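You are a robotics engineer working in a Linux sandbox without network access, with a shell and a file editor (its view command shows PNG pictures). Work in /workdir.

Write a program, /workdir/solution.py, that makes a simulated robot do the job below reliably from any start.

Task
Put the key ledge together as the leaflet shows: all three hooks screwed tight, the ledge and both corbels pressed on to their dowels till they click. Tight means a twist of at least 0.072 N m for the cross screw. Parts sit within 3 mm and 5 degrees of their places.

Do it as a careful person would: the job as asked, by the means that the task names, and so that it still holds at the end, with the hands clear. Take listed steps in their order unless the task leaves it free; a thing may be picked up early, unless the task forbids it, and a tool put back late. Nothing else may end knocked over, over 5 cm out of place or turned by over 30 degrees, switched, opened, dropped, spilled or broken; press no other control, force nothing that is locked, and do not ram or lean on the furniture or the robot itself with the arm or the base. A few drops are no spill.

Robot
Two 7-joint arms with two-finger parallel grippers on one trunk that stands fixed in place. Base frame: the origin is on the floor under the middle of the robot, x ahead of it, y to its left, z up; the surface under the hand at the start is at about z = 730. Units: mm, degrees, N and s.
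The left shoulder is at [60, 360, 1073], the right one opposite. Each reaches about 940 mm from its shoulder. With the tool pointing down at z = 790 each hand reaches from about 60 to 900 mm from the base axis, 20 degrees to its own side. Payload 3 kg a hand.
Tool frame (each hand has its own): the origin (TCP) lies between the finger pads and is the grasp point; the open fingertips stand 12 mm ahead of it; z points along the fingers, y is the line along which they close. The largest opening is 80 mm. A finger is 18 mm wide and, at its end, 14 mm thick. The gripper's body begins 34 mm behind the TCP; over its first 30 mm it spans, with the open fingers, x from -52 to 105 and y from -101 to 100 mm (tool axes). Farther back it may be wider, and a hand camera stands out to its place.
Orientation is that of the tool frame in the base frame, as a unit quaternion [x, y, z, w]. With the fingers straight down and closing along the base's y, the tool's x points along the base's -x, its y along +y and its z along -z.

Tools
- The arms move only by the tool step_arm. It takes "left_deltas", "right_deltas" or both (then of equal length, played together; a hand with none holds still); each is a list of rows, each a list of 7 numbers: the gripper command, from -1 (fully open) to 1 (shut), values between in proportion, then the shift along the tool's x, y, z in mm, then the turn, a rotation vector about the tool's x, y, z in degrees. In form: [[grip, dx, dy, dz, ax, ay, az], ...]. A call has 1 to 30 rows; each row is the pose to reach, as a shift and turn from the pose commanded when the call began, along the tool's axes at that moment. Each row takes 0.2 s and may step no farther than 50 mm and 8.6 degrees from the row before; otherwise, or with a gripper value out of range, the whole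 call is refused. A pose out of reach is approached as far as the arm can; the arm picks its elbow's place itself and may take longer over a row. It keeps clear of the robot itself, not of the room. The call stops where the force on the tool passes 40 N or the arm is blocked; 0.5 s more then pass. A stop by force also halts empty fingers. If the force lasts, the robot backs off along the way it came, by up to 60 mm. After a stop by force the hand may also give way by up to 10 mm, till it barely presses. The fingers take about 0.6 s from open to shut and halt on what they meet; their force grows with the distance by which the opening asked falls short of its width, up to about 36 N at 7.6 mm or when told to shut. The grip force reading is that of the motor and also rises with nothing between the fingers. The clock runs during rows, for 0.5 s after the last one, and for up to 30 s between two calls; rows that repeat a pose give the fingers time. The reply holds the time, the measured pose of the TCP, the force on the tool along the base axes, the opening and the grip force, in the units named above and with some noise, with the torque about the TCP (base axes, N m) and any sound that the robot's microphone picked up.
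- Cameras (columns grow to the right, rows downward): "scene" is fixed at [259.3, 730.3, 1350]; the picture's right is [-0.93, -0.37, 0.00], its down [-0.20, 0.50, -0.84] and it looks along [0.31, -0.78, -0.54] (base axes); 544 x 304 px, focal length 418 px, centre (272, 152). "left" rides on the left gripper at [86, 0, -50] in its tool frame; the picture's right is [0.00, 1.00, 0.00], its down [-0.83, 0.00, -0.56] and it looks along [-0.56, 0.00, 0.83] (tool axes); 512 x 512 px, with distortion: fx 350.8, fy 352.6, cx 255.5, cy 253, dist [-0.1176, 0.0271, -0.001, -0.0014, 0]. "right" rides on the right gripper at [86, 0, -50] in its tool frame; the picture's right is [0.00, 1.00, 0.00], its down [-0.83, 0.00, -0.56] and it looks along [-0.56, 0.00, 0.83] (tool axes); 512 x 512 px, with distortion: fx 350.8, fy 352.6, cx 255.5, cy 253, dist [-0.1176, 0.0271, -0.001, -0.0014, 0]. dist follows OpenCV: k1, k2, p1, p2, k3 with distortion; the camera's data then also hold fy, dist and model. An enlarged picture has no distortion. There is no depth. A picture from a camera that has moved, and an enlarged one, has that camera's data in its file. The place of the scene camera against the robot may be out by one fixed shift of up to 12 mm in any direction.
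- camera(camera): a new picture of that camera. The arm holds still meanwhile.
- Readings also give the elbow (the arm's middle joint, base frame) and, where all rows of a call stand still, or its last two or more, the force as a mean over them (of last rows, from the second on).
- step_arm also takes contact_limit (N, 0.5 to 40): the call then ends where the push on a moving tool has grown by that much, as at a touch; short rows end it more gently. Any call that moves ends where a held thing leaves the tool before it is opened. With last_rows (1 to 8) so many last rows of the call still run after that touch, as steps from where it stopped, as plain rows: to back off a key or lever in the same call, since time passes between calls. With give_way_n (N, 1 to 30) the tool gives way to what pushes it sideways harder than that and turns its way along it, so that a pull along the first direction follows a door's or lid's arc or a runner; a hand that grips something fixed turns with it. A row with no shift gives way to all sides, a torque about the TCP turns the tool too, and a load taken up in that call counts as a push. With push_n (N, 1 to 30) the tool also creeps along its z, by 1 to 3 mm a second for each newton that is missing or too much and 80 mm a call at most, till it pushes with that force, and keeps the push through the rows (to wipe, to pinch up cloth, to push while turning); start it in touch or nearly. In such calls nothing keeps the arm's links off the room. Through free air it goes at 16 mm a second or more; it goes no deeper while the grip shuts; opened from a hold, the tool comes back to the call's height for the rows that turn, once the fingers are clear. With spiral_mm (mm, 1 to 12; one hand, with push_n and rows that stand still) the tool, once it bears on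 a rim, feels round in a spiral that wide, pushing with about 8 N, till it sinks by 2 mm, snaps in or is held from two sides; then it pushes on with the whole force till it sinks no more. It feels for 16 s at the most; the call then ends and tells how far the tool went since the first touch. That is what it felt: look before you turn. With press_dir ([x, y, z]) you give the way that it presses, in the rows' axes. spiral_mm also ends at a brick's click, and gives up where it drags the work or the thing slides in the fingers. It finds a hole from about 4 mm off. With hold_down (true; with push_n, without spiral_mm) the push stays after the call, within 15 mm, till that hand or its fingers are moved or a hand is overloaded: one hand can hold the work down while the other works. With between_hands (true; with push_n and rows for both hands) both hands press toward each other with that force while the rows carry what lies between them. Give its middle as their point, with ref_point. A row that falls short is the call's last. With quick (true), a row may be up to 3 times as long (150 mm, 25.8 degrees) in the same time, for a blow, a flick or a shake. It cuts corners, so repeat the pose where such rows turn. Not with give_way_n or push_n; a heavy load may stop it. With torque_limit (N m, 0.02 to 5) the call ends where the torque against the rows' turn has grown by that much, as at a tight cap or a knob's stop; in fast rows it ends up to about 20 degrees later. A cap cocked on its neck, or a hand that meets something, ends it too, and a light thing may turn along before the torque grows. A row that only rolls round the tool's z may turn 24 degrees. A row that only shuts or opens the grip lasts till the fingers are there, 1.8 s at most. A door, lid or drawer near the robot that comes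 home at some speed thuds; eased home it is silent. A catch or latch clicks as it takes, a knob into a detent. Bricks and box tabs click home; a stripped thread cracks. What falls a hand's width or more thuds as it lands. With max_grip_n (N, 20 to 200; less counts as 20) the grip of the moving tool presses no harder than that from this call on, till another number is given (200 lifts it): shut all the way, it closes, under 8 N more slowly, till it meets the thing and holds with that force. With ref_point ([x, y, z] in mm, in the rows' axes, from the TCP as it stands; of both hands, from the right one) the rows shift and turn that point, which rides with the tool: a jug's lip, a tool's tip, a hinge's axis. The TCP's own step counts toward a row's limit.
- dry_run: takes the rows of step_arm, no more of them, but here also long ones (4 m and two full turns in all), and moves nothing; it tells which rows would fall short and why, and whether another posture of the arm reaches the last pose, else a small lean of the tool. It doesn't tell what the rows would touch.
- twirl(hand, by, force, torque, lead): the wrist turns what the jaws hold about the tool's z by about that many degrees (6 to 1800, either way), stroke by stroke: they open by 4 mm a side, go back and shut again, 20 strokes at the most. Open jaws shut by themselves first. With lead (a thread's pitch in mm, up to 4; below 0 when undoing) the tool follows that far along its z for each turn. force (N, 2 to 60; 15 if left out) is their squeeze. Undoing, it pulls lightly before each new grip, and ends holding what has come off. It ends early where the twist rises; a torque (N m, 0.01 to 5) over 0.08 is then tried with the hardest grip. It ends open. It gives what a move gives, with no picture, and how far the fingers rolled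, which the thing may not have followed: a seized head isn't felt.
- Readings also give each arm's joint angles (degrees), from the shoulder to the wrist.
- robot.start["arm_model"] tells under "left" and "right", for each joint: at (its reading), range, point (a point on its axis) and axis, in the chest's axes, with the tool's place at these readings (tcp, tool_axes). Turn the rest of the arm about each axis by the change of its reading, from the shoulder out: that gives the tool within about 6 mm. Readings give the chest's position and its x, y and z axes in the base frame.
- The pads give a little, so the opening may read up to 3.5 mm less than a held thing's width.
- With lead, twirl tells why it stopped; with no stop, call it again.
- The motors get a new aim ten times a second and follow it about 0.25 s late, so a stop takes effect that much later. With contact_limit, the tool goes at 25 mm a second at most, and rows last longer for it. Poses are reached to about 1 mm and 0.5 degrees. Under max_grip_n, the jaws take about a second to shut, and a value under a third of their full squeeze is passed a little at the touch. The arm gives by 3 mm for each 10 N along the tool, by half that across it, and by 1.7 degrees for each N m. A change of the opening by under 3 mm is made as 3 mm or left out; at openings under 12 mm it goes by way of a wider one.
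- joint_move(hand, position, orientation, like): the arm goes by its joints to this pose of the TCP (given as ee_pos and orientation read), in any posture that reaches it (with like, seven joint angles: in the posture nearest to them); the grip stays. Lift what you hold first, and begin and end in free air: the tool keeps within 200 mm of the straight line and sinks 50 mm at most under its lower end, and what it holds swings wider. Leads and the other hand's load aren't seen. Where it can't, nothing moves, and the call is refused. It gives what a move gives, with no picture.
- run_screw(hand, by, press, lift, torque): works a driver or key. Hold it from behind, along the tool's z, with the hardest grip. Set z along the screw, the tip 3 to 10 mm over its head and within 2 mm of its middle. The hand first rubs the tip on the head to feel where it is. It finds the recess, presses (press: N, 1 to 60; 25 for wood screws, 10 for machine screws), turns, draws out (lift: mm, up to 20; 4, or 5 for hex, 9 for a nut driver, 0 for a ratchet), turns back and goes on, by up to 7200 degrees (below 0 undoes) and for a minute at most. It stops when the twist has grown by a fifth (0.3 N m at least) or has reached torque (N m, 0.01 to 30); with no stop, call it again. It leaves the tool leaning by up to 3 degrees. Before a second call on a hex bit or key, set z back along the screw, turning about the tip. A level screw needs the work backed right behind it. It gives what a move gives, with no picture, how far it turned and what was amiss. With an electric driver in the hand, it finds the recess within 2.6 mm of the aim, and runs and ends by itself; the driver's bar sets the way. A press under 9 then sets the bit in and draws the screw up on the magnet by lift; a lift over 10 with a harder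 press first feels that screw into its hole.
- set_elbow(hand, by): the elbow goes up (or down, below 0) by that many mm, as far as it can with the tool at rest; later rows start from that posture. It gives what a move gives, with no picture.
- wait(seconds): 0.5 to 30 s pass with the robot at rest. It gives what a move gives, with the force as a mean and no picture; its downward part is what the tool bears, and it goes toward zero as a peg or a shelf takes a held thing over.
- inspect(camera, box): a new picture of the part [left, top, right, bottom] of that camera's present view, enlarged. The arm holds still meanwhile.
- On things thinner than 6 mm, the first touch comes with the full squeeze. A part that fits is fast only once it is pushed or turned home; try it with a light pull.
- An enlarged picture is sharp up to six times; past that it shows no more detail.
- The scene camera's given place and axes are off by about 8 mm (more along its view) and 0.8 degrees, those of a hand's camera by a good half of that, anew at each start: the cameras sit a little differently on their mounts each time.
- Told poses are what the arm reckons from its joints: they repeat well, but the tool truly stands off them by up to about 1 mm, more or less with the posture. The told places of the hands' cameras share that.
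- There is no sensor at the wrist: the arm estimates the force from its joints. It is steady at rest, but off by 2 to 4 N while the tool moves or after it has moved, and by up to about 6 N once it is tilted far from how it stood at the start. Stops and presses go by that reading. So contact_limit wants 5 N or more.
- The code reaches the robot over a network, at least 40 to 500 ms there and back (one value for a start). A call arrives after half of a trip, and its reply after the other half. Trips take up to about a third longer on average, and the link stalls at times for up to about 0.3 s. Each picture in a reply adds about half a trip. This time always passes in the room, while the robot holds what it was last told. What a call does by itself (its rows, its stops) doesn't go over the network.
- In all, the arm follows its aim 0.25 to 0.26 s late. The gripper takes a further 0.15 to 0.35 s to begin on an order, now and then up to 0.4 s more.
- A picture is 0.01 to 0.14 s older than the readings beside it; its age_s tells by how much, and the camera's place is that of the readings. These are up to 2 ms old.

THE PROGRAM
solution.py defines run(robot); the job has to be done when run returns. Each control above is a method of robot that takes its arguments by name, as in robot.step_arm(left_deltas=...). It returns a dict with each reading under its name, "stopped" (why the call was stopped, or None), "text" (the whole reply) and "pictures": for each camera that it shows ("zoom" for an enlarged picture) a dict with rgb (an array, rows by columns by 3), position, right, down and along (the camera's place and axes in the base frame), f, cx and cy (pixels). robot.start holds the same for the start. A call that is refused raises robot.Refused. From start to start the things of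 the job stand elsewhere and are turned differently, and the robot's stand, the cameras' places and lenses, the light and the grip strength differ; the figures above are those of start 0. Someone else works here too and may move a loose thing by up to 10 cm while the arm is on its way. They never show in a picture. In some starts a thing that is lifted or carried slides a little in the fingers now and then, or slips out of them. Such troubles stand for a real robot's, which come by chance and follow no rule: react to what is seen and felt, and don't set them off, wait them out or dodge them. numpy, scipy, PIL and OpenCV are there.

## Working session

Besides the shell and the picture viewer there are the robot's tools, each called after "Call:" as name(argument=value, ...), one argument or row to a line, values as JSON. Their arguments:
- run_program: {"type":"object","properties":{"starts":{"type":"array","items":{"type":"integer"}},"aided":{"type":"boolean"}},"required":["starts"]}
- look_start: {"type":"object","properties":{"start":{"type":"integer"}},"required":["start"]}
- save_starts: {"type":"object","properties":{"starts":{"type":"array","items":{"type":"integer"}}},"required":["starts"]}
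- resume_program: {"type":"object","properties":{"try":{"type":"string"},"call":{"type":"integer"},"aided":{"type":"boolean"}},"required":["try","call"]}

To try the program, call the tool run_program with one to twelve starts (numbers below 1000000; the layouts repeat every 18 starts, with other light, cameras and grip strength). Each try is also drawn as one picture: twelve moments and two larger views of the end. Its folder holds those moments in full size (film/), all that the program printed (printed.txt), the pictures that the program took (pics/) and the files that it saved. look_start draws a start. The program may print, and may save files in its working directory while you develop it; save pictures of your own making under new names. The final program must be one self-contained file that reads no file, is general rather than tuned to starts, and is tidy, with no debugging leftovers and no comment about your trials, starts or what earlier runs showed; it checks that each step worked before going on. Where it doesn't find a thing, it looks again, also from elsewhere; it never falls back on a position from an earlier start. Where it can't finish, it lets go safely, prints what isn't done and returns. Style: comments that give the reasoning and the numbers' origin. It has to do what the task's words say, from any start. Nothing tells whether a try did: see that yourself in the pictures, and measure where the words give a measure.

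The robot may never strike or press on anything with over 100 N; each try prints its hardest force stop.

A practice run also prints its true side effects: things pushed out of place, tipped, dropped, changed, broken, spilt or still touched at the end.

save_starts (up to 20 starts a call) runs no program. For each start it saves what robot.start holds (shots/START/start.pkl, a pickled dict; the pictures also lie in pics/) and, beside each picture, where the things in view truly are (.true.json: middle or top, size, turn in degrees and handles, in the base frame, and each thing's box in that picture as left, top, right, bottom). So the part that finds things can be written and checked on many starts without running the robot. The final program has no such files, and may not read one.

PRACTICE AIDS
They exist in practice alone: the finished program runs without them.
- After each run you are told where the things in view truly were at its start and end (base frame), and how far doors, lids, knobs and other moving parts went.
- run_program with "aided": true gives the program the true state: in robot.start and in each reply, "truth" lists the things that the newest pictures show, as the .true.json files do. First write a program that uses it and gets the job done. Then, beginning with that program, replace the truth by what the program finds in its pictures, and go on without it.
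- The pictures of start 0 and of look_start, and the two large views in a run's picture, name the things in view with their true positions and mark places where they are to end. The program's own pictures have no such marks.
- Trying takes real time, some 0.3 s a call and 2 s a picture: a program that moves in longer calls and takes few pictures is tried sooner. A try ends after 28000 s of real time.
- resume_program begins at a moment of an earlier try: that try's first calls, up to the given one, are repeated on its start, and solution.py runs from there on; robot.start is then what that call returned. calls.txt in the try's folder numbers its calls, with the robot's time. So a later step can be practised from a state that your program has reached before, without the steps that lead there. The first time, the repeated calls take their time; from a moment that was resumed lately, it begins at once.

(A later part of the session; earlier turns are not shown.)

```bash
cd /workdir; cat src/a_geom.py src/b_models.py src/c_view.py
```

```text
from collections import namedtuple
from contextlib import suppress
from functools import cache, cached_property, partial, reduce
from itertools import chain, filterfalse, islice, product

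import cv2
import numpy as np
from scipy.spatial import ConvexHull
from scipy.spatial.transform import Rotation


# ------------------------------------------------------------------ geometry

X, Y, Z = np.eye(3)


def unit(v):
    v = np.asarray(v, float)
    return v / np.maximum(np.linalg.norm(v, axis=-1, keepdims=True), 1e-9)


def rot(axis, degrees):
    return Rotation.from_rotvec(unit(axis) * np.radians(degrees)).as_matrix()


def frame(p=(0, 0, 0), R=np.eye(3)):
    """A pose as a 4 x 4 matrix."""
    T = np.eye(4)
    T[:3, :3], T[:3, 3] = R, p
    return T


def nudge(v):
    """A pose from a shift (mm) and a rotation vector (degrees)."""
    return frame(v[:3], cv2.Rodrigues(np.radians(np.array(v[3:6], float)))[0])


def inv(T):
    return frame(-T[:3, :3].T @ T[:3, 3], T[:3, :3].T)


def apply(T, points):
    return np.asarray(points, float) @ T[:3, :3].T + T[:3, 3]


def apply_each(poses, points):
    return points @ poses[:, :3, :3].transpose(0, 2, 1) + poses[:, None, :3, 3]


def shifted(T, v):
    """The pose T moved by v along the base axes."""
    return frame(T[:3, 3] + v, T[:3, :3])


def turn_vector(R):
    return Rotation.from_matrix(R[:3, :3]).as_rotvec(degrees=True)


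def turn_between(A, B):
    return np.linalg.norm(turn_vector(A[:3, :3].T @ B[:3, :3]))


def angle(a, b):
    return np.degrees(np.arccos(np.clip(unit(a) @ unit(b), -1, 1)))


def swing(a, b):
    """The shortest turn that takes direction a to direction b."""
    axis = np.cross(a, b)
    return rot(axis if np.linalg.norm(axis) > 1e-6 else Y, angle(a, b))


def heading(v):
    return np.degrees(np.arctan2(v[..., 1], v[..., 0]))


def wrap(degrees):
    return (degrees + 180) % 360 - 180


def box_corners(x, y, z):
    return np.array([(a, b, c) for a in x for b in y for c in z], float)


def disc(radius):
    return cv2.getStructuringElement(cv2.MORPH_ELLIPSE, (2 * radius + 1,) * 2)


class Shape:
    """A solid made of convex pieces, with the lines that a camera sees of it."""

    def __init__(self, spacing=2.0):
        self.spacing = spacing
        self.pieces, self.planes = [], []
        self.rods = np.zeros((0, 5))  # of turned faces: a point of the axis, radius, slope
        self.points, self.tangents = np.zeros((0, 3)), np.zeros((0, 3))
        # Between two faces that blend into each other a line shows only as
        # outline; their normals tell when. Zero normals: it always shows.
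        self.normals = np.zeros((0, 2, 3))

    def piece(self, corners):
        self.pieces.append(np.array(corners, float))
        self.planes.append(np.unique(ConvexHull(corners).equations.round(5), axis=0))

    def add(self, points, tangents, normals=np.zeros((2, 3))):
        self.points = np.vstack([self.points, points])
        self.tangents = np.vstack([self.tangents, np.broadcast_to(tangents, points.shape)])
        self.normals = np.vstack([self.normals, np.broadcast_to(normals, (len(points), 2, 3))])

    def along(self, a, b):
        n = max(1, int(round(np.linalg.norm(b - a) / self.spacing)))
        return a + np.outer((np.arange(n) + 0.5) / n, b - a)

    def line(self, a, b, normals=np.zeros((2, 3))):
        a, b = np.array(a, float), np.array(b, float)
        self.add(self.along(a, b), unit(b - a), normals)

    def loop(self, corners):
        for a, b in zip(corners, np.roll(corners, -1, axis=0)):
            self.line(a, b)

    def rectangle(self, x, y, z):
        self.loop(np.array([(x[0], y[0], z), (x[1], y[0], z), (x[1], y[1], z), (x[0], y[1], z)]))

    def circle(self, centre, radius, slopes=None):
        """A circle about z; with the slopes of the faces that meet there, only as outline."""
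        a = np.linspace(0, 2 * np.pi, max(10, int(2 * np.pi * radius / self.spacing)), endpoint=False)
        out = np.c_[np.cos(a), np.sin(a), 0 * a]
        normals = np.zeros((2, 3)) if slopes is None else np.stack([out - k * Z for k in slopes], axis=1)
        self.add(centre + radius * out, np.cross(Z, out), normals)

    def prism(self, profile, half_width, blended=()):
        """The lines of an (x, z) profile drawn out along y."""
        ring = np.array([(x, 0, z) for x, z in profile], float)
        side = half_width * Y
        self.loop(ring + side)
        self.loop(ring - side)
        normals = unit(np.cross(np.roll(ring, -1, axis=0) - ring, Y))
        for i, p in enumerate(ring):
            self.line(p - side, p + side, normals[[i - 1, i]] * (i in blended))

    def slab(self, profile, half_width):
        self.piece([(x, y, z) for x, z in profile for y in (-half_width, half_width)])

    def block(self, x, y, z):
        self.piece(box_corners(x, y, z))
        for level in z:
            self.rectangle(x, y, level)
        for a in x:
            for b in y:
                self.line((a, b, z[0]), (a, b, z[1]))

    def rod(self, foot, profile, sharp=()):
        """A turned piece along z, from (height, radius) pairs; it has visible rings at those in sharp."""
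        a = np.arange(12) * np.pi / 6
        rings = [np.c_[r * np.cos(a), r * np.sin(a), 0 * a + z] + foot for z, r in profile]
        slopes = [1e3] + [(r1 - r0) / (z1 - z0) for (z0, r0), (z1, r1) in zip(profile, profile[1:])] + [-1e3]
        first = 0
        for i, (z, radius) in enumerate(profile):
            self.circle(foot + z * Z, radius, None if i in sharp else slopes[i:i + 2])
            if i:
                ends = self.along(np.array(profile[i - 1], float), np.array(profile[i], float))
                self.rods = np.vstack([self.rods, np.c_[foot + np.outer(ends[:, 0], Z), ends[:, 1],
                                                        [slopes[i]] * len(ends)]])
            if slopes[i + 1] > slopes[i] or i == len(profile) - 1:  # a convex stretch ends here
                self.piece(np.vstack(rings[first:i + 1]))
                first = i

    def hides(self, eye, points):
        """Which of the points lie behind this solid, seen from eye."""
        hidden = np.zeros(len(points), bool)
        way = eye - points
        for planes in self.planes:
            # The faces are drawn in by 0.15 mm so that a line doesn't hide itself.
            height = points @ planes[:, :3].T + planes[:, 3] + 0.15
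            slope = way @ planes[:, :3].T
            slope[np.abs(slope) < 1e-9] = 1e-9
            cut = -height / slope
            enter = np.where(slope < 0, cut, 0).max(axis=1, initial=0)
            leave = np.where(slope > 0, cut, 1).min(axis=1, initial=1)
            hidden |= enter < leave
        return hidden

    def lines(self, eye):
        """Points and directions of the lines that can be seen from eye."""
        facing = np.einsum('nkj,nj->nk', self.normals, eye - self.points)
        shows = facing[:, 0] * facing[:, 1] <= 0
        points, tangents = [self.points[shows]], [self.tangents[shows]]
        # A turned face shows its outline where the line of sight grazes it.
        way, radius, slope = eye - self.rods[:, :3], self.rods[:, 3:4], self.rods[:, 4:]
        toward = unit(way * (1, 1, 0))
        cosine = (radius + slope * way[:, 2:]) / np.maximum(np.hypot(way[:, :1], way[:, 1:2]), 1e-9)
        grazed = np.abs(cosine[:, 0]) < 1
        for side in (1, -1):
            out = cosine * toward + side * np.sqrt(np.maximum(1 - cosine ** 2, 0)) * np.cross(Z, toward)
            points.append((self.rods[:, :3] + radius * out)[grazed])
            tangents.append(unit(Z + slope * out)[grazed])
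        points, tangents = np.vstack(points), np.vstack(tangents)
        seen = ~self.hides(eye, points)
        return points[seen], tangents[seen]

    def distance(self, points):
        """How far points are from the solid (short of the truth near its corners)."""
        return np.min([(points @ p[:, :3].T + p[:, 3]).max(axis=1) for p in self.planes], axis=0)

    @cached_property
    def corners(self):
        return np.vstack(self.pieces)

    @cached_property
    def middle(self):
        return (self.corners.min(axis=0) + self.corners.max(axis=0)) / 2

    @cached_property
    def size(self):
        return np.ptp(self.corners, axis=0).max()

    @cached_property
    def skin(self):
        """Points all over its faces, about one spacing apart."""
        points = [self.corners]
        for corners in self.pieces:
            for a, b, c in corners[ConvexHull(corners).simplices]:
                points += [self.along(a + t * (b - a), a + t * (c - a))
                           for t in np.linspace(0, 1, 2 + int(np.linalg.norm([b - a, c - a]) / self.spacing))]
        points = np.vstack(points)
        _, first = np.unique(np.floor(points / self.spacing), axis=0, return_index=True)
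        return np.unique(np.vstack([self.corners, points[first]]), axis=0)


# --------------------------------------------------------------------- models
# All sizes are in mm and were measured on enlarged pictures of the kit.
# A part's frame has its origin under its middle, and the axes that the back
# board has once the part is mounted: x toward the ledge, z up.

MAT_HEIGHT = 8          # the blue work board stands that much above the table
MAT_SIZE = (310, 680)
STRIP_HOLES = [(-120, y, 0) for y in (-30, -75, -120)]
BOARD_TOP = 19
POCKET_DEPTH = 3
POCKETS = [(-24, y) for y in (95, 0, -95)]
HOOK_PLATE = 4
HOOK_HOLE, HOOK_END, HOOK_SIDE = 13, 24, 9  # from the hook's middle
SCREW_SHANK, SCREW_LENGTH = 18, 22
SCREW_DROP = 13         # a screw falls that far into its hook's hole before its thread bites
SCREW_HOLES = [(x + HOOK_HOLE, y, BOARD_TOP - POCKET_DEPTH + HOOK_PLATE - SCREW_DROP) for x, y in POCKETS]
DOWELS = [(x, side * y) for side in (1, -1) for x, y in ((-4, 172), (28, 172), (52, 120))]
DOWEL_HEIGHT = 12.5
CORBEL_SEATS = [(13, 172), (13, -172)]
LEDGE_SEAT = (52, 0)
LEDGE_HEIGHT, LEDGE_END = 68, 210
DRIVER_BUTT, DRIVER_BALANCE, DRIVER_TIP = -104, -38, 100.3  # along its z, from the handle's front
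DRIVER_ORANGE = (-95, -13)  # the middles of the handle's orange ends
FINGERTIP = 12
SIDE_WALL = 600         # from the mat's middle
TABLE = 730             # about, as the task tells


def make_board():
    shape = Shape(4)
    shape.piece(box_corners((-60, 60), (-200, 200), (0, BOARD_TOP - POCKET_DEPTH)))
    between = [((-49, 1), y) for y in ((-200, -105), (-85, -10), (10, 85), (105, 200))]
    for x, y in between + [(x, (-200, 200)) for x in ((-60, -49), (1, 60))]:
        shape.piece(box_corners(x, y, (0, BOARD_TOP)))
    shape.rectangle((-60, 60), (-200, 200), BOARD_TOP)
    for x, y in POCKETS:
        shape.rectangle((x - 24.6, x + 24.6), (y - 9.55, y + 9.55), BOARD_TOP - 0.6)  # below its chamfer
        for radius in (2.95, 4.7):  # the threaded brass insert
            shape.circle((x + HOOK_HOLE, y, BOARD_TOP - POCKET_DEPTH), radius)
    for x, y in DOWELS:
        shape.rod(np.array([x, y, BOARD_TOP]), [(0, 3.95), (DOWEL_HEIGHT - 1.5, 3.95), (DOWEL_HEIGHT, 2.4)])
    return shape


def make_hook(with_plate=True):
    outer = [(-15.6, 3.8), (-21.4, 11.4), (-23.5, 23.5), (-20.1, 34.6), (-10.4, 40.6), (-2.6, 39.6), (-1.1, 38.6)]
    inner = [(-10, 3.8), (-17, 13.5), (-18.7, 23), (-16, 31.7), (-9.6, 35.8), (-3.3, 34.9), (-1.5, 35.5)]
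    tip = [(-0.6, 37)]
    shape = Shape(2)
    if with_plate:
        shape.block((-HOOK_END, HOOK_END), (-HOOK_SIDE, HOOK_SIDE), (0, HOOK_PLATE - 0.2))  # its edges are bevelled
        shape.circle((HOOK_HOLE, 0, HOOK_PLATE - 0.2), 3)
    shape.prism(outer + tip + inner[::-1], 6.95, blended=range(1, 14))
    for i in range(len(outer) - 1):
        shape.slab(outer[i:i + 2] + inner[i:i + 2] + tip * (i == 5), 6.95)
    return shape


def make_corbel():
    ogee = [(20, 54), (18, 46), (11, 37), (1, 32), (-13, 30), (-23, 26), (-30, 19)]
    shape = Shape(2.5)
    shape.prism([(-30, 0), (30, 0), (30, 54)] + ogee, 10, blended=range(4, 9))
    shape.slab([(-30, 0), (1, 0)] + ogee[3:], 10)
    for (x1, z1), (x0, z0) in zip(ogee[:3], ogee[1:4]):
        shape.slab([(x0, 0), (30, 0), (30, z1), (x1, z1), (x0, z0)], 10)
    return shape


def make_screw():
    shape = Shape(1.2)
    shape.rod(np.zeros(3), [(0, 1.8), (1, 2.5), (SCREW_SHANK, 2.5)])
    shape.rod(np.zeros(3), [(SCREW_SHANK, 4.47), (20.8, 4.47), (SCREW_LENGTH, 3.55)], sharp=(0, 1))
    shape.circle((0, 0, SCREW_LENGTH), 2.87)  # the mouth of the recess
    return shape


def make_ledge(spacing=4, shows=lambda y: y < np.inf):
    """The ledge, with its lines at those places along it that are to show."""
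    nose = [(8 * np.cos(a), LEDGE_HEIGHT - 8 + 8 * np.sin(a)) for a in np.radians(range(0, 181, 45))]
    shape = Shape(spacing)
    shape.prism([(-8, 0), (8, 0)] + nose, LEDGE_END, blended=range(2, 7))
    shape.slab([(-8, 0), (8, 0)] + nose, LEDGE_END)
    keep = shows(shape.points[:, 1])
    shape.points, shape.tangents, shape.normals = shape.points[keep], shape.tangents[keep], shape.normals[keep]
    return shape


def make_driver():
    shape = Shape(3)
    shape.rod(np.zeros(3), [(DRIVER_BUTT, 5), (-102.4, 10.5), (-99, 15.2), (-94, 16.6), (-87.5, 16.45), (-52, 16.2),
                            (-40, 15.35), (-24.5, 12.35), (-17, 12.7), (-7, 13.3), (-3, 10.75), (-1, 8)],
              sharp=(4, 7))  # where orange meets black
    shape.rod(np.zeros(3), [(-1, 2.83), (85, 2.83), (96.5, 2.8), (DRIVER_TIP, 0.6)], sharp=(1,))
    return shape


def make_leaflet():
    """The leaflet on its stand; origin under the middle of its lower edge."""
    shape = Shape(6)
    shape.slab([(0, 0), (153, 265), (193, 0)], 210)
    shape.loop(np.array([(0, -210, 0), (0, 210, 0), (153, 210, 265), (153, -210, 265)]))
    return shape


def make_mat():
    """The blue work board with its strip and chocks; origin on its top, under the back board."""
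    shape = Shape(5)
    shape.block((-160, 150), (-340, 340), (-MAT_HEIGHT, 0))
    shape.block((-135, -105), (-140, -10), (0, 9))
    for floor in STRIP_HOLES:
        shape.circle(floor + 9 * Z, 2.7)
    for side in (1, -1):
        shape.block((-12, 2), (-290 + 16 * side, -290 + 24 * side), (0, 14))
        for y in (-150, 150):
            shape.block((120 + 9.5 * side, 120 + 17.5 * side), (y - 15, y + 15), (0, 14))
    return shape


def make_walls():
    """The walls behind the table and on its right, in the mat's frame."""
    shape = Shape()
    shape.piece(box_corners((385, 480), (-700, 600), (-MAT_HEIGHT, 1500)))
    shape.piece(box_corners((-500, 385), (-700, -SIDE_WALL), (-MAT_HEIGHT, 1500)))
    return shape


def make_finger(side):
    """A finger at an opening of zero, in the tool frame, with the outline of its black pad."""
    shape = Shape(5)
    shape.piece(box_corners((-8.7, 8.7), (0, 14 * side), (-6.4, FINGERTIP)))
    shape.piece(np.vstack([box_corners((-10.5, 10.5), (a * side, b * side), [z])
                           for a, b, z in ((8.3, 15, -6.4), (13, 26.5, -22), (13, 26.5, -34))]))
    return shape


def make_pad(side):
    """The edges of a black finger pad that its hand's camera sees, at an opening of zero."""
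    shape = Shape(1)
    for a, b in (((8.7, 9.1, -5.4), (7.8, 9.55, 7.25)), ((7.7, 8.05, -6.4), (-7.7, 8.05, -6.4)),
                 ((-8.7, 1.5, -6.4), (-8.7, 7, -6.4)), ((7.8, 2.5, 9.25), (7.8, 11, 9.25))):
        shape.line(np.multiply(a, (1, side, 1)), np.multiply(b, (1, side, 1)))
    return shape


def make_palm():
    """The gripper's body, the box on its back, its camera and the wrist, in the tool frame."""
    shape = Shape(13)
    shape.piece(np.vstack([box_corners((-21, 21), (-101, 101), [-34]),
                           box_corners((-31, 31), (-104, 104), (-85, -105))]))
    shape.piece(box_corners((-53, -28), (-17, 17), (-46, -86)))
    shape.slab([(96, -47), (110, -68), (88, -87), (30, -103), (30, -90), (73, -62)], 16)
    shape.piece(box_corners((-45, 45), (-100, 100), (-105, -150)))
    shape.piece(box_corners((-50, 50), (-50, 50), (-150, -285)))
    return shape


BOARD, HOOK, CORBEL, SCREW = make_board(), make_hook(), make_corbel(), make_screw()
LEDGE, DRIVER, MAT, LEAFLET = make_ledge(), make_driver(), make_mat(), make_leaflet()
CURL, WALLS, PALM = make_hook(with_plate=False), make_walls(), make_palm()
LEDGE_ENDS = {side: make_ledge(2, lambda y: side * y > LEDGE_END - 25) for side in (1, -1)}
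LEDGE_BOTH_ENDS = make_ledge(2, lambda y: np.abs(y) > LEDGE_END - 25)
FINGERS = {side: make_finger(side) for side in (1, -1)}
PADS = {side: make_pad(side) for side in (1, -1)}


def fingers_at(tool, gap):
    return [(FINGERS[side], tool @ frame(side * gap / 2 * Y)) for side in (1, -1)]


# A pinch is a point of a part, the line along which the fingers close there, the
# part's width, and how much less it is liked than the best one.
Pinch = namedtuple('Pinch', 'point axis width cost')
# Rests are the directions (in the part's frame) that can point down when it lies still,
# the first as it is mounted. A turned part looks the same after any turn about its z.
Kind = namedtuple('Kind', 'name shape turned rests pinches')

HOOKS = Kind('hook', HOOK, False, ((0, 0, -1), (0, 1, 0.06), (0, -1, 0.06), (-1, 0, 0.02), (0.8, 0, 0.6)), (
    Pinch((-16, 0, 15.5), (0, 1, 0), 14, 0), Pinch((-19, 0, 24), (0, 1, 0), 14, 0.5),
    Pinch((-13, 0, 34), (0, 1, 0), 14, 1.5), *(Pinch((-9, y, 20.3), (0, 0, 1), 41, 1) for y in (-3, 3)),
    *(Pinch((0, y, 2), (1, 0, 0), 48, 1) for y in (-2, 2))))
CORBELS = Kind('corbel', CORBEL, False,
               ((0, 0, -1), (0, 1, 0), (0, -1, 0), (1, 0, 0), (-0.546, 0, 0.838), (-1, 0, 0)), (
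    Pinch((2, 0, 23), (0, 1, 0), 20, 0), Pinch((-14, 0, 18), (0, 1, 0), 20, 2), Pinch((18, 0, 30), (0, 1, 0), 20, 2),
    *(Pinch((0, y, 12), (1, 0, 0), 60, 1) for y in (-5, 5)),
    *(Pinch((x, y, top / 2), (0, 0, 1), top, 2) for x, top in ((-7, 32.5), (25, 54)) for y in (-5, 5))))
SCREWS = Kind('screw', SCREW, True, ((0, 0, -1), (1, 0, -0.116), (0, 0, 1)), (Pinch((0, 0, 19.4), (0, 1, 0), 9, 0),))
LEDGES = Kind('ledge', LEDGE, False, ((0, 0, -1), (1, 0, 0)), (
    *(Pinch((0, y, 52), (1, 0, 0), 16, (y / 25) ** 2) for y in range(-75, 76, 15)),))
DRIVERS = Kind('screwdriver', DRIVER, True, ((1, 0, 0.06),), (Pinch((0, 0, DRIVER_BALANCE), (0, 1, 0), 31, 0),))


def resting(rest, yaw):
    return rot(Z, yaw) @ swing(np.array(rest, float), -Z)


def spun(pose, y):
    """The pose turned about its own z till its y is as near to that direction as can be."""
    z = pose[:3, 2]
    x = unit(np.cross(y, z))
    return frame(pose[:3, 3], np.array([x, np.cross(z, x), z]).T)


# ------------------------------------------------------------------- pictures

EDGE_FLOOR = 2.5  # tone levels per pixel; grain and soft shadows stay below it


class View:
    """A hand camera's picture, with the pose of the tool that carried it."""

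    def __init__(self, picture, tool, mount, gap):
        self.rgb = np.ascontiguousarray(picture['rgb'])
        self.tool, self.mount, self.gap = tool, mount, gap
        self.focal = np.array([picture['f'], picture.get('fy', picture['f'])], float)
        self.centre = np.array([picture['cx'], picture['cy']], float)
        self.dist = np.array(picture.get('dist', np.zeros(5)), float)
        self.size = np.array(self.rgb.shape[1::-1])
        # On a root scale an edge in the shade counts nearly as much as a lit one.
        self.tones = cv2.GaussianBlur(16 * np.sqrt(self.rgb.astype(np.float32) + 4), (0, 0), 0.7)

    @property
    def pose(self):
        return self.tool @ self.mount

    @property
    def eye(self):
        return self.pose[:3, 3]

    @property
    def fingers(self):
        return fingers_at(self.tool, self.gap)

    def pixels(self, local):
        """Pixels of points given in the camera's frame."""
        x, y = (local[..., k] / np.maximum(local[..., 2], 1.0) for k in (0, 1))
        k1, k2, p1, p2, k3 = self.dist
        r2 = np.minimum(x * x + y * y, 2.0)
        radial = 1 + r2 * (k1 + r2 * (k2 + r2 * k3))
        bent = np.stack([x * radial + 2 * p1 * x * y + p2 * (r2 + 2 * x * x),
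                         y * radial + p1 * (r2 + 2 * y * y) + 2 * p2 * x * y], axis=-1)
        return bent * self.focal + self.centre

    def project(self, points):
        return self.pixels(apply(inv(self.pose), points))

    def on_level(self, pixels, z):
        """The points at height z that these pixels show."""
        K = np.array([[self.focal[0], 0, self.centre[0]], [0, self.focal[1], self.centre[1]], [0, 0, 1]])
        flat = cv2.undistortPoints(np.array(pixels, float).reshape(-1, 1, 2), K, self.dist)[:, 0]
        rays = np.c_[flat, np.ones(len(flat))] @ self.pose[:3, :3].T
        return self.eye + rays * ((z - self.eye[2]) / np.minimum(rays[:, 2], -1e-3))[:, None]

    def scale(self, point):
        """Pixels per mm at a point."""
        return self.focal[0] / max(apply(inv(self.pose), point)[2], 20.0)

    def inside(self, pixels, margin=2):
        return np.all((pixels >= margin) & (pixels <= self.size - 1 - margin), axis=-1)

    @staticmethod
    def sample(image, pixels):
        pixels = pixels.astype(np.float32)
        return cv2.remap(image, pixels[..., 0], pixels[..., 1], cv2.INTER_LINEAR,
                         borderMode=cv2.BORDER_REPLICATE)

    def visible(self, shape, pose, others=(), camera=None):
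        """The shape's lines (in its own frame) that this picture should show."""
        camera = self.pose if camera is None else camera
        eye = camera[:3, 3]
        points, tangents = shape.lines(apply(inv(pose), eye))
        keep = self.inside(self.pixels(apply(inv(camera) @ pose, points)), 4)
        points, tangents = points[keep], tangents[keep]
        for other, place in others:
            if len(points):
                keep = ~other.hides(apply(inv(place), eye), apply(inv(place) @ pose, points))
                points, tangents = points[keep], tangents[keep]
        return points, tangents

    def edges(self, at, run, reach):
        """For lines through the pixels at, along run: the offset to the best edge within
        reach (pixels) across each, the direction across, and that edge's strength."""
        across = run[:, ::-1] * (1, -1)
        steps = np.arange(-np.ceil(reach) - 2, np.ceil(reach) + 3)
        probe = at[:, None] + steps[:, None] * across[:, None]
        tones = sum(self.sample(self.tones, probe + k * run[:, None]) for k in (-1.5, 0, 1.5)) / 3
        rise = np.linalg.norm(tones[:, 2:] - tones[:, :-2], axis=2) / 2
        peak = (rise[:, 1:-1] >= rise[:, :-2]) & (rise[:, 1:-1] >= rise[:, 2:])
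        near = np.exp(-0.5 * (steps[2:-2] / (0.6 * reach)) ** 2)
        worth = peak * near * rise[:, 1:-1] / (rise[:, 1:-1] + 8)
        i, k = np.arange(len(at)), worth.argmax(axis=1)
        a, b, c = rise[i, k], rise[i, k + 1], rise[i, k + 2]
        offset = steps[k + 2] + np.clip(0.5 * (a - c) / np.minimum(a - 2 * b + c, -1e-6), -0.5, 0.5)
        return offset, across, b * (worth[i, k] > 0)


def fit(sights, slack, reaches):
    """Finds the parameters x that lay models' lines on the edges in pictures.

    Each sight is (view, shape, place, others): place(x) gives the poses of the
    shape and of the camera, others are solids that may hide it. slack is how far
    from zero each parameter may be expected; reaches are the search widths in mm,
    wide to narrow. Gives x and, per sight, the lines that found an edge and all lines."""
    x, stiff = np.zeros(len(slack)), 1 / np.asarray(slack, float) ** 2
    for reach_mm in reaches:
        H, g, tally = np.diag(stiff), -stiff * x, np.zeros((len(sights), 2))
        for n, (view, shape, place, others) in enumerate(sights):
            pose, camera = place(x)
            points, tangents = view.visible(shape, pose, others, camera)
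            if len(points) < 4:
                continue
            seen = inv(camera) @ pose
            local = apply(seen, points)
            scale = view.focal[0] / max(np.median(local[:, 2]), 20.0)
            reach = max(reach_mm * scale, 1.8)
            at = view.pixels(local)
            run = unit(view.pixels(apply(seen, points + 0.2 * tangents)) - at)
            miss, across, strength = view.edges(at, run, reach)
            J = np.zeros((len(at), len(x)))
            for k, step in enumerate(0.01 * np.eye(len(x))):
                pose_k, camera_k = place(x + step)
                moved = view.pixels(apply(inv(camera_k) @ pose_k, points)) - at
                J[:, k] = np.sum(moved * across, axis=1) / 0.01
            sure = np.clip((strength - 0.6 * EDGE_FLOOR) / (2 * EDGE_FLOOR), 0, 1)
            # Neighbouring points err alike, hence no less than 1.5 pixels each.
            weight = sure / (1 + (miss / (0.4 * reach)) ** 2) / max(1.5, 0.3 * reach) ** 2
            H += J.T @ (J * weight[:, None])
            g += J.T @ (miss * weight)
            tally[n] = np.sum((strength > EDGE_FLOOR) & (np.abs(miss) < max(1.0, 0.4 * scale))), len(at)
        x = x + np.linalg.solve(H, g)
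    return x, tally


Fit = namedtuple('Fit', 'pose share length')


def refine(views, shape, pose, slack, reaches, others=(), about=None):
    """The shape's pose fitted to the views, the share of its lines that found an edge, and their length.

    slack (mm and degrees) is along and about the axes of the frame about;
    by default those are the base axes through the shape's middle."""
    if about is None:
        about = frame(apply(pose, shape.middle))
    rest = inv(about) @ pose
    sights = [(view, shape, lambda x, camera=view.pose: (about @ nudge(x) @ rest, camera),
               view.fingers + list(others)) for view in views]
    x, tally = fit(sights, slack, reaches)
    found, lines = tally.sum(axis=0)
    return Fit(about @ nudge(x) @ rest, found / max(lines, 12), lines * shape.spacing)
```

```bash
cd /workdir; cat src/f_find.py; cat dev/mk.sh dev/j1.py dev/x2.py dev/fk.sh; grep -h -m3 "run_screw" runs/030_start50/calls.txt | cut -c1-400; grep -h -m2 -A3 "run_screw" runs/030_start50/log.txt | cut -c1-400
```

```text
# -------------------------------------------------------------------- finding

class EdgeMap:
    """For eight directions, how surely such an edge lies within slack (mm, near a point) of
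    each pixel of a view. The lines of known solids are left out."""

    def __init__(self, view, point, slack, known=()):
        self.view = view
        self.shrink = min(1.0, 3 / (slack * view.scale(point)))
        tones = cv2.resize(view.tones, None, fx=self.shrink, fy=self.shrink, interpolation=cv2.INTER_AREA)
        self.size = np.array(tones.shape[1::-1])
        gx, gy = cv2.Sobel(tones, -1, 1, 0) / 8, cv2.Sobel(tones, -1, 0, 1) / 8
        xx, xy, yy = (gx * gx).sum(axis=2), (gx * gy).sum(axis=2), (gy * gy).sum(axis=2)
        sure = np.clip((np.sqrt(xx + yy) - EDGE_FLOOR) / (1.5 * EDGE_FLOOR), 0, 1)
        twice = np.arctan2(2 * xy, xx - yy)
        for shape, pose in known:
            points, tangents = view.visible(shape, pose)
            ends = np.stack([apply(pose, points + k * shape.spacing * tangents) for k in (-0.5, 0.5)], axis=1)
            cv2.polylines(sure, list(np.rint(view.project(ends) * self.shrink).astype(np.int32)), False, 0, 4)
        reach = disc(max(1, round(0.6 * slack * view.scale(point) * self.shrink)))
        self.layers = np.array([cv2.GaussianBlur(cv2.dilate(
            sure * np.maximum(np.cos(twice - k * np.pi / 4), 0), reach), (0, 0), 1) for k in range(8)])
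        self.layers[:, [0, -1]] = self.layers[:, :, [0, -1]] = 0.5  # what lies outside tells nothing

    def rate(self, shape, pose, shifts, others=()):
        """For the shape at pose plus each shift: mm of its lines that meet an edge, less those that don't."""
        middle = shifts[len(shifts) // 2]
        pose, shifts = shifted(pose, middle), shifts - middle
        points, tangents = self.view.visible(shape, pose, others)
        stride = 1 + len(points) // 80
        points, tangents = apply(pose, points[::stride]), tangents[::stride] @ pose[:3, :3].T
        at = self.view.project(points)
        layer = np.rint(heading(self.view.project(points + tangents) - at) / 22.5 + 4).astype(int) % 8
        if np.abs(shifts).max() > 30:
            at = self.view.project(points + shifts[:, None])
        else:  # a short shift moves all of the lines alike in the picture
            centre = points.sum(axis=0) / max(len(points), 1)
            at = at + (self.view.project(centre + shifts) - self.view.project(centre))[:, None]
        return (2 * self.look_up(self.layers, at, layer) - 1).sum(axis=1) * stride * shape.spacing

    def look_up(self, layers, pixels, layer):
        cells = ((pixels + 0.5) * self.shrink).astype(int)
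        return layers[layer, np.clip(cells[..., 1], 0, self.size[1] - 1), np.clip(cells[..., 0], 0, self.size[0] - 1)]


def grid(reach, step, axes=(X, Y)):
    steps = np.arange(-(reach // step), reach // step + 1) * step
    return np.array(list(product(steps, repeat=len(axes)))) @ np.array(axes)


def search(views, shape, poses, shifts, slack, others=()):
    """Of the poses, each with all shifts, the one whose lines lie best on the views' edges."""
    maps = [EdgeMap(view, poses[0][:3, 3], slack) for view in views]
    rates = np.array([sum(m.rate(shape, pose, shifts, m.view.fingers + list(others)) for m in maps) for pose in poses])
    i, j = np.unravel_index(rates.argmax(), rates.shape)
    return shifted(poses[i], shifts[j])


def find_board(views, table):
    """The back board, which lies about the middle of the blue mat; None if it isn't seen."""
    ground = np.stack(np.broadcast_arrays(*np.mgrid[300:1150:4, -750:750:4], table + MAT_HEIGHT), axis=-1)
    blueness = np.zeros(ground.shape[:2])
    for view in views:
        pixels = view.project(ground)
        red, _, blue = view.sample(cv2.blur(view.rgb, (3, 3)), pixels).astype(float).transpose(2, 0, 1)
        blueness = np.maximum(blueness, view.inside(pixels) * blue / (red + 3))
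    # How blue the mat looks depends on the light: take the limit that gives it its true size.
    boxes = []
    for limit in (1.0, 1.1, 1.25, 1.5):
        mask = cv2.morphologyEx((blueness > limit).astype(np.uint8), cv2.MORPH_OPEN, disc(2))
        count, labels, stats, _ = cv2.connectedComponentsWithStats(cv2.morphologyEx(mask, cv2.MORPH_CLOSE, disc(4)))
        if count > 1:
            cells = ground[labels == 1 + stats[1:, cv2.CC_STAT_AREA].argmax()]
            middle, size, yaw = cv2.minAreaRect(cells[:, :2].astype(np.float32))
            boxes.append((np.abs(np.sort(size) - MAT_SIZE).sum(), middle, yaw + 90 * (size[0] > size[1])))
    if not boxes or min(boxes)[0] > 150:
        return None
    _, middle, yaw = min(boxes)
    poses = [frame([*middle, table + MAT_HEIGHT], rot(Z, yaw + flip + turn))
             for flip in (0, 180) for turn in range(-6, 7, 2)]
    board = search(views, BOARD, poses, grid(60, 5), 7)
    shares = [refine([view], BOARD, board, [6, 6, 1, 0.5, 0.5, 1], [10, 8, 6, 4, 3, 2, 1.5])[1] for view in views]
    return board if max(shares) > 0.6 else None


def covered(view, solids):
    """The pixels that show these solids or lie just beside them."""
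    mask = np.zeros(view.rgb.shape[:2], np.uint8)
    for shape, pose in solids:
        outlines = [shape.skin] if len(shape.pieces) == 1 else shape.pieces
        for local in (apply(inv(view.pose) @ pose, outline) for outline in outlines):
            local = local[local[:, 2] > 0.7 * np.hypot(local[:, 0], local[:, 1])]
            if len(local) > 2:
                cv2.fillConvexPoly(mask, cv2.convexHull(view.pixels(local).astype(np.int32)), 1)
    return cv2.dilate(mask, disc(6))


def ledge_votes(view, board, solids):
    """Per pixel: for the ledge where it has the back board's tint, against it where it hasn't; neither on the solids."""
    red, _, blue = cv2.blur(view.rgb, (3, 3)).astype(np.float32).transpose(2, 0, 1)
    tint = np.log((blue + 3) / (red + 3))
    on_board = view.project(apply(board, grid(190, 10) * (0.25, 1, 0) + BOARD_TOP * Z))
    on_board = on_board[view.inside(on_board)]
    if len(on_board) < 50:
        return 0 * tint
    pale = np.abs(tint - np.median(view.sample(tint, on_board[None]))) < 0.2
    return np.where(pale, np.float32(1), np.float32(-3)) * (1 - covered(view, view.fingers + solids))


def ledge_at(middle, yaw, roll):
    """The ledge's pose; a roll above 0 tips its nose away from the robot."""
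    return frame(middle, rot(Z, yaw) @ rot(Y, roll)) @ frame(-LEDGE.middle)


def rolled(ledge, degrees):
    return ledge @ ledge_at(LEDGE.middle, 0, degrees)


def ledge_by_colour(views, board, solids, last):
    """The ledge's long edges are easily mistaken for the many that run beside them,
    so it is first placed, roughly, by what it hides of the mat and the table."""
    votes = [ledge_votes(view, board, solids[1:]) for view in views]
    points = LEDGE.skin[::len(LEDGE.skin) // 120]

    def best(pose, shifts):
        spots = apply(pose, points) + shifts[:, None]
        rates = sum(cv2.remap(vote, view.project(spots).astype(np.float32), None, cv2.INTER_NEAREST).sum(axis=1)
                    for view, vote in zip(views, votes))
        return rates.max(), shifted(pose, shifts[rates.argmax()])

    middle, yaw = np.r_[apply(last, LEDGE.middle)[:2], board[2, 3] + 30], heading(last[:, 1]) % 180 - 90
    across = np.vstack([grid(100, 4, [X]) + height * Z for height in range(-25, 16, 10)])
    _, pose = max((best(ledge_at(middle, yaw + turn, roll), across)
                   for turn in range(-24, 25, 2) for roll in (0, -45, 45, 90)), key=lambda pair: pair[0])
    _, pose = best(pose, grid(100, 4, [pose[:3, 1]]))
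    DEBUG('  coarse', apply(pose, LEDGE.middle), pose[2, :3], heading(pose[:, 1]))
    return ledge_at(np.r_[apply(pose, LEDGE.middle)[:2], middle[2]], heading(pose[:, 1]) - 90, 0)


def ledge_by_ends(views, poses, slack, reach, solids):
    """The poses, with each end shifted to where its lines lie best on the views' edges; the best first."""
    axis, middle = poses[0][:3, 1], apply(poses[0], LEDGE.middle)
    along, across = grid(0.7 * reach, slack, [axis]), grid(reach, 0.8 * slack, [np.cross(axis, Z), Z])
    shifts = (along[:, None] + across).reshape(-1, 3)
    maps = {side: [EdgeMap(view, end, slack, solids[1:2]) for view in views if view.inside(view.project(end))]
            for side in LEDGE_ENDS for end in [middle + side * LEDGE_END * axis]}
    rated = []
    for pose in poses:
        rates = np.reshape([sum((m.rate(end, pose, shifts, m.view.fingers + solids) for m in maps[side]), -1e-3 * np.abs(shifts).sum(axis=1))
                            for side, end in LEDGE_ENDS.items()], (2, len(along), -1))
        n = rates.max(axis=2).sum(axis=0).argmax()
        left, right = across[rates[:, n].argmax(axis=1)]
        middle, turn = apply(pose, LEDGE.middle), swing(axis, 2 * LEDGE_END * axis + left - right)
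        rated.append((rates[:, n].max(axis=1).sum(), frame(middle + along[n] + (left + right) / 2, turn) @ shifted(pose, -middle)))
    DEBUG('    ', [round(r) for r, _ in rated])
    return [pose for _, pose in sorted(rated, key=lambda pair: -pair[0])]


def find_ledge(views, board, solids, last):
    """The ledge near its last pose, standing, leaning or lying."""
    rough = ledge_by_colour(views, board, solids, last)
    poses = ledge_by_ends(views, [rolled(rough, roll) for roll in range(-90, 90, 15)], 4, 32, solids)
    # Only a finer search tells its round nose from its square foot.
    poses = ledge_by_ends(views, [rolled(pose, roll + flip) for pose in poses[:3] for roll in (-6, 0, 6) for flip in (0, 180)], 1.5, 8, solids)
    return max((refine(views, LEDGE_BOTH_ENDS, pose, [3, 3, 3, 1, 6, 1], (2.5, 2, 1.5, 1, 1), solids, pose @ frame(LEDGE.middle))
                for pose in poses[:4]), key=worth)


def find_driver(views, area, ground, solids):
    """The screwdriver, by the two orange ends of its handle; thus it may also lie propped up on other things."""
    reds = []
    for view in views:
        red, green, _ = view.rgb.astype(np.float32).transpose(2, 0, 1)
        # Blurred by a third of its size, an end is reddest in its middle.
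        reds.append((cv2.GaussianBlur(np.log((red + 10) / (green + 10)), (0, 0), 6), 1 - covered(view, view.fingers + solids[2:])))

    def redness(points):
        """Its mean over the views that show each point; one view alone proves little."""
        total, count = np.zeros((2, len(points)))
        for view, (red, free) in zip(views, reds):
            pixels = view.project(points)
            columns, rows = np.clip(pixels, 0, view.size - 1).astype(int).T
            seen = view.inside(pixels) * free[rows, columns]
            total, count = total + seen * red[rows, columns], count + seen
        return total / (count + 0.7)

    def reddest(points):
        return points[redness(points).argmax()]

    area = area[::2] * (1, 1, 0) + np.outer(ground.height(area[::2]), Z)
    first = reddest(reddest(np.vstack([area + height * Z for height in range(12, 80, 8)])) + grid(8, 2, np.eye(3)))
    butt, collar = DRIVER_ORANGE
    around = grid(collar - butt + 10, 3, np.eye(3))
    second = reddest(first + around[np.abs(np.linalg.norm(around, axis=1) - (collar - butt)) < 10])
    DEBUG('orange', first, second, redness(np.array([first, second])))
    poses = [frame((first + second) / 2, swing(Z, way)) @ frame(-(butt + collar) / 2 * Z) for way in (second - first, first - second)]
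    turns = [frame(R=rot(X, a) @ rot(Y, b)) for a, b in product((0, -4, 4), repeat=2)]
    poses = [search(views, DRIVER, [pose @ turn for turn in turns], grid(6, 3, np.eye(3)), 3, solids) for pose in poses]
    return max((refine(views, DRIVER, pose, [3, 3, 3, 4, 4, 4], (4, 3, 2, 1.5, 1, 1), solids) for pose in poses), key=worth)


def guesses(kind, rests, spot, ground):
    """Ways in which a part may rest with its middle over a spot: flat, or tipped down a step in the ground."""
    around = grid(30, 3)
    heights = ground.height(spot + around)
    slope = np.linalg.lstsq(around[:, :2], heights - heights.mean(), rcond=None)[0]
    tips = [np.eye(3)]
    if np.linalg.norm(slope) > 0.05:
        tips.append(rot(np.cross(Z, np.r_[-slope, 0]), 16))
    for rest in rests:
        standing = kind.turned and abs(rest[2]) == 1
        yaws = np.arange(0, 360, min(20, 750 / kind.shape.size))
        for yaw, tip in [(0, tips[0])] if standing else product(yaws, tips):
            R = tip @ resting(rest, yaw)
            yield frame(spot - R @ kind.shape.middle, R)


def identify(maps, kind, rests, spot, ground, others):
    """The best fit of a kind of part somewhere about a spot."""
    shape, views = kind.shape, [m.view for m in maps]
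    reach = min(0.5 * shape.size, 12 + 0.3 * shape.size)
    shifts, rated = grid(reach, max(2, reach / 8)), []
    for pose in guesses(kind, rests, spot, ground):
        feet = apply(pose, np.vstack([shape.corners[::1 + len(shape.corners) // 80], shape.skin[::11]]))
        feet = feet[np.argsort(feet[:, 2])[:60]]
        settled = shifts - np.outer(ground.room(feet + shifts[:, None]), Z)
        rates = sum(m.rate(shape, pose, settled) for m in maps)
        rated.append((rates.max(), shifted(pose, settled[rates.argmax()])))
    rated.sort(key=lambda pair: -pair[0])
    sharp = max(0.5, 1.6 / max(view.scale(spot) for view in views))
    return max((refine(views, shape, pose, [3, 3, 1.5, 4, 4, 4], np.geomspace(min(4, reach / 4), sharp, 6), others)
                for _, pose in rated[:6 if kind.turned else 3]), key=worth)


def worth(match):
    """Of fits that match equally well, the one that explains more is the better."""
    return (match.share - 0.45) * match.length


def convincing(kind, match):
    return match.share > 0.62 and worth(match) > (25 if kind is SCREWS else 150)


def classify(maps, kinds, spot, ground, solids):
    """The kind of part that best explains the edges about a spot, and its fit."""
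    probes = spot + grid(20, 10) - 8 * Z
    others = [(shape, pose) for shape, pose in solids
              if any(shape.hides(apply(inv(pose), m.view.eye), apply(inv(pose), probes)).any() for m in maps)]
    offers = []
    for rests in (slice(1), slice(1, None)):  # most parts stand upright
        for kind in kinds:
            chosen = kind.rests[rests] if kind is not SCREWS else kind.rests * (not rests.start)
            if chosen:
                offers.append((kind, identify(maps, kind, chosen, spot, ground, others)))
        kind, match = max(offers, key=lambda offer: worth(offer[1]))
        if convincing(kind, match) and match.share > 0.7:
            break
    DEBUG('classify', spot, [f'{k.name} {f.share:.2f} {worth(f):.0f}' for k, f in offers])
    return kind, match


def find_parts(views, wanted, area, ground, flat, tall, closer):
    """Looks for the wanted kinds of part (a list) on the area (points); yields (kind, pose) pairs.

    A loose part shows as a spot where edges of several directions meet in all views, and which
    none of the known solids explains. Things may lie on the flat ones; the tall ones hide them.
    closer(spot) gives enlarged views of a spot that these don't show well enough."""
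    wanted, tall = list(wanted), list(tall)
    area = area * (1, 1, 0) + np.outer(ground.height(area) + 12, Z)
    maps = [EdgeMap(view, view.on_level(view.centre, area[0, 2])[0], 3.5, flat) for view in views]
    crossings = [np.minimum(m.layers[:4], m.layers[4:]).max(axis=0) for m in maps]
    pixels = [view.project(area) for view in views]
    untried, changed = np.ones(len(area), bool), True
    for _ in range(2 * len(wanted) + 5):
        if changed:
            busy, seen = np.zeros((2, len(maps), len(area)), np.float32)
            for k, (m, crossing, at) in enumerate(zip(maps, crossings, pixels)):
                free = 1 - cv2.resize(covered(m.view, m.view.fingers + tall), m.size.tolist())
                seen[k] = m.view.inside(at, 6) * m.look_up(free[None], at, 0)
                busy[k] = m.look_up(cv2.GaussianBlur(crossing * free, (0, 0), 2)[None], at, 0)
            activity, changed = (busy * seen).sum(axis=0) / (seen.sum(axis=0) + 0.7), False
        n = (activity * untried).argmax()
        if not wanted or activity[n] * untried[n] < 0.15:
            return
        spot, distance = area[n], np.linalg.norm((area - area[n])[:, :2], axis=1)
        untried &= distance > 12
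        # The big parts keep the ring round their busiest spot busy as well; a screw doesn't.
        ring = activity[(distance > 14) & (distance < 35)]
        kinds = [kind for kind in dict.fromkeys(wanted) if kind is SCREWS or ring.max() > 0.15]
        if not kinds:
            continue
        best = sorted((m for m, shows in zip(maps, seen) if shows[n]), key=lambda m: -m.view.scale(spot))[:4]
        kind, match = classify(best, kinds, spot, ground, flat + tall)
        if kind is SCREWS or not convincing(kind, match):
            if match.share < 0.42:
                continue
            spot = apply(match.pose, kind.shape.middle)
            close = [EdgeMap(view, spot, 1.5 if kind is SCREWS else 3) for view in closer(spot, kind)]
            kind, match = classify(close or best, [kind], spot, ground, flat + tall)
        skin = apply(match.pose, kind.shape.skin)
        if convincing(kind, match) and all(shape.distance(apply(inv(pose), skin)).min() > -3 for shape, pose in tall):
            yield kind, match.pose
            wanted.remove(kind)
            tall.append((kind.shape, match.pose))
            untried &= kind.shape.distance(apply(inv(match.pose), area)) > 6
            changed = True
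#!/bin/bash
cd /workdir; cat src/[a-z]_*.py dev/rec.py "$@" > solution.py; python3 -c "import solution"
START=int(os.getcwd().split('start')[-1].split('_')[0]) if 'start' in os.getcwd() else -1
REC=[None]
def fmt(x):
    if isinstance(x,(float,np.floating)): return f'{x:.2f}'
    if isinstance(x,tuple): return ' '.join(map(fmt,x))
    return str(x)
def DEBUG(*a,view=None,show=(),trouble=None):
    if view is not None: dump(str(a[0]).replace(' ','_'),view,show)
    log(f't{REC[0].t:.0f}',*map(fmt,a),f'#{dump.n}' if view is not None else '')
    if trouble is not None and not isinstance(trouble,Trouble): log('BUG',traceback.format_exc())
    if a[0] in ('DONE','TROUBLE'): true('hook','screw','corbel','ledge','screwdriver','board')
def true(*names):
    if REC[0].truth: log('   TRUE',' '.join(f"{t['name'].split()[-1][:6]}{tuple(round(c) for c in t['centre'])}y{t['yaw']:.0f}t{t['tilt']:.0f}".replace(' ','') for t in REC[0].truth if t['name'].split()[-1] in names and t['name']!='work board'))
SEEKS=[]; plain_seek=Scout.seek
def seek(self,views,near=None):
    b=self.bench
    if any(p.lost for p in b.parts) and (SEEKS or near is not None or REC[0].t>200):
        SEEKS.append(dict(t=REC[0].t,views=[vpack(v) for v in views],near=near,mat=b.mat,board=b.board,leaflet=b.leaflet,truth=REC[0].truth,parts=[(p.kind.name,p.pose,p.lost,p.seat) for p in b.parts]))
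        pickle.dump(SEEKS,open('seeks.pkl','wb'))
    return plain_seek(self,views,near)
Scout.seek=seek
plain_run=run
LIMIT,CPU_LIMIT=3600,900
def main(robot):
    REC[0]=robot; plain_run(robot)
run=recorded(main)
#!/bin/bash
# fk.sh "0" "6 3" ... : two at a time
export OMP_NUM_THREADS=1 OPENBLAS_NUM_THREADS=1
printf '%s\n' "$@" | xargs -P2 -I{} sh -c 'timeout 540 python3 /workdir/dev/fake.py {} 2>&1 | grep -v "^Trouble" | tail -14 | cut -c1-330'
149 326.6 s run_screw
161 355.1 s run_screw
170 380.6 s run_screw
  310   [149 run_screw t=326.6] turned: 99.0
  310 t327 STINT 16 2.20 1.30 48 311 942.80 -0.20 39 99.0 [ 5.6   0.46 20.39] None 
  314   [151 set_elbow t=329.8] left hand out of reach, approached as far as the arm can: row 1
  314 t330 DONE stint 
--
  346   [161 run_screw t=355.1] turned: 99.0
  346 t355 STINT 10 2.20 0 4 163 943.00 -1.70 13 99.0 [-1.6   0.78 19.29] None 
  350   [163 set_elbow t=358.3] left hand out of reach, approached as far as the arm can: row 1
  350 t358 DONE stint 
```

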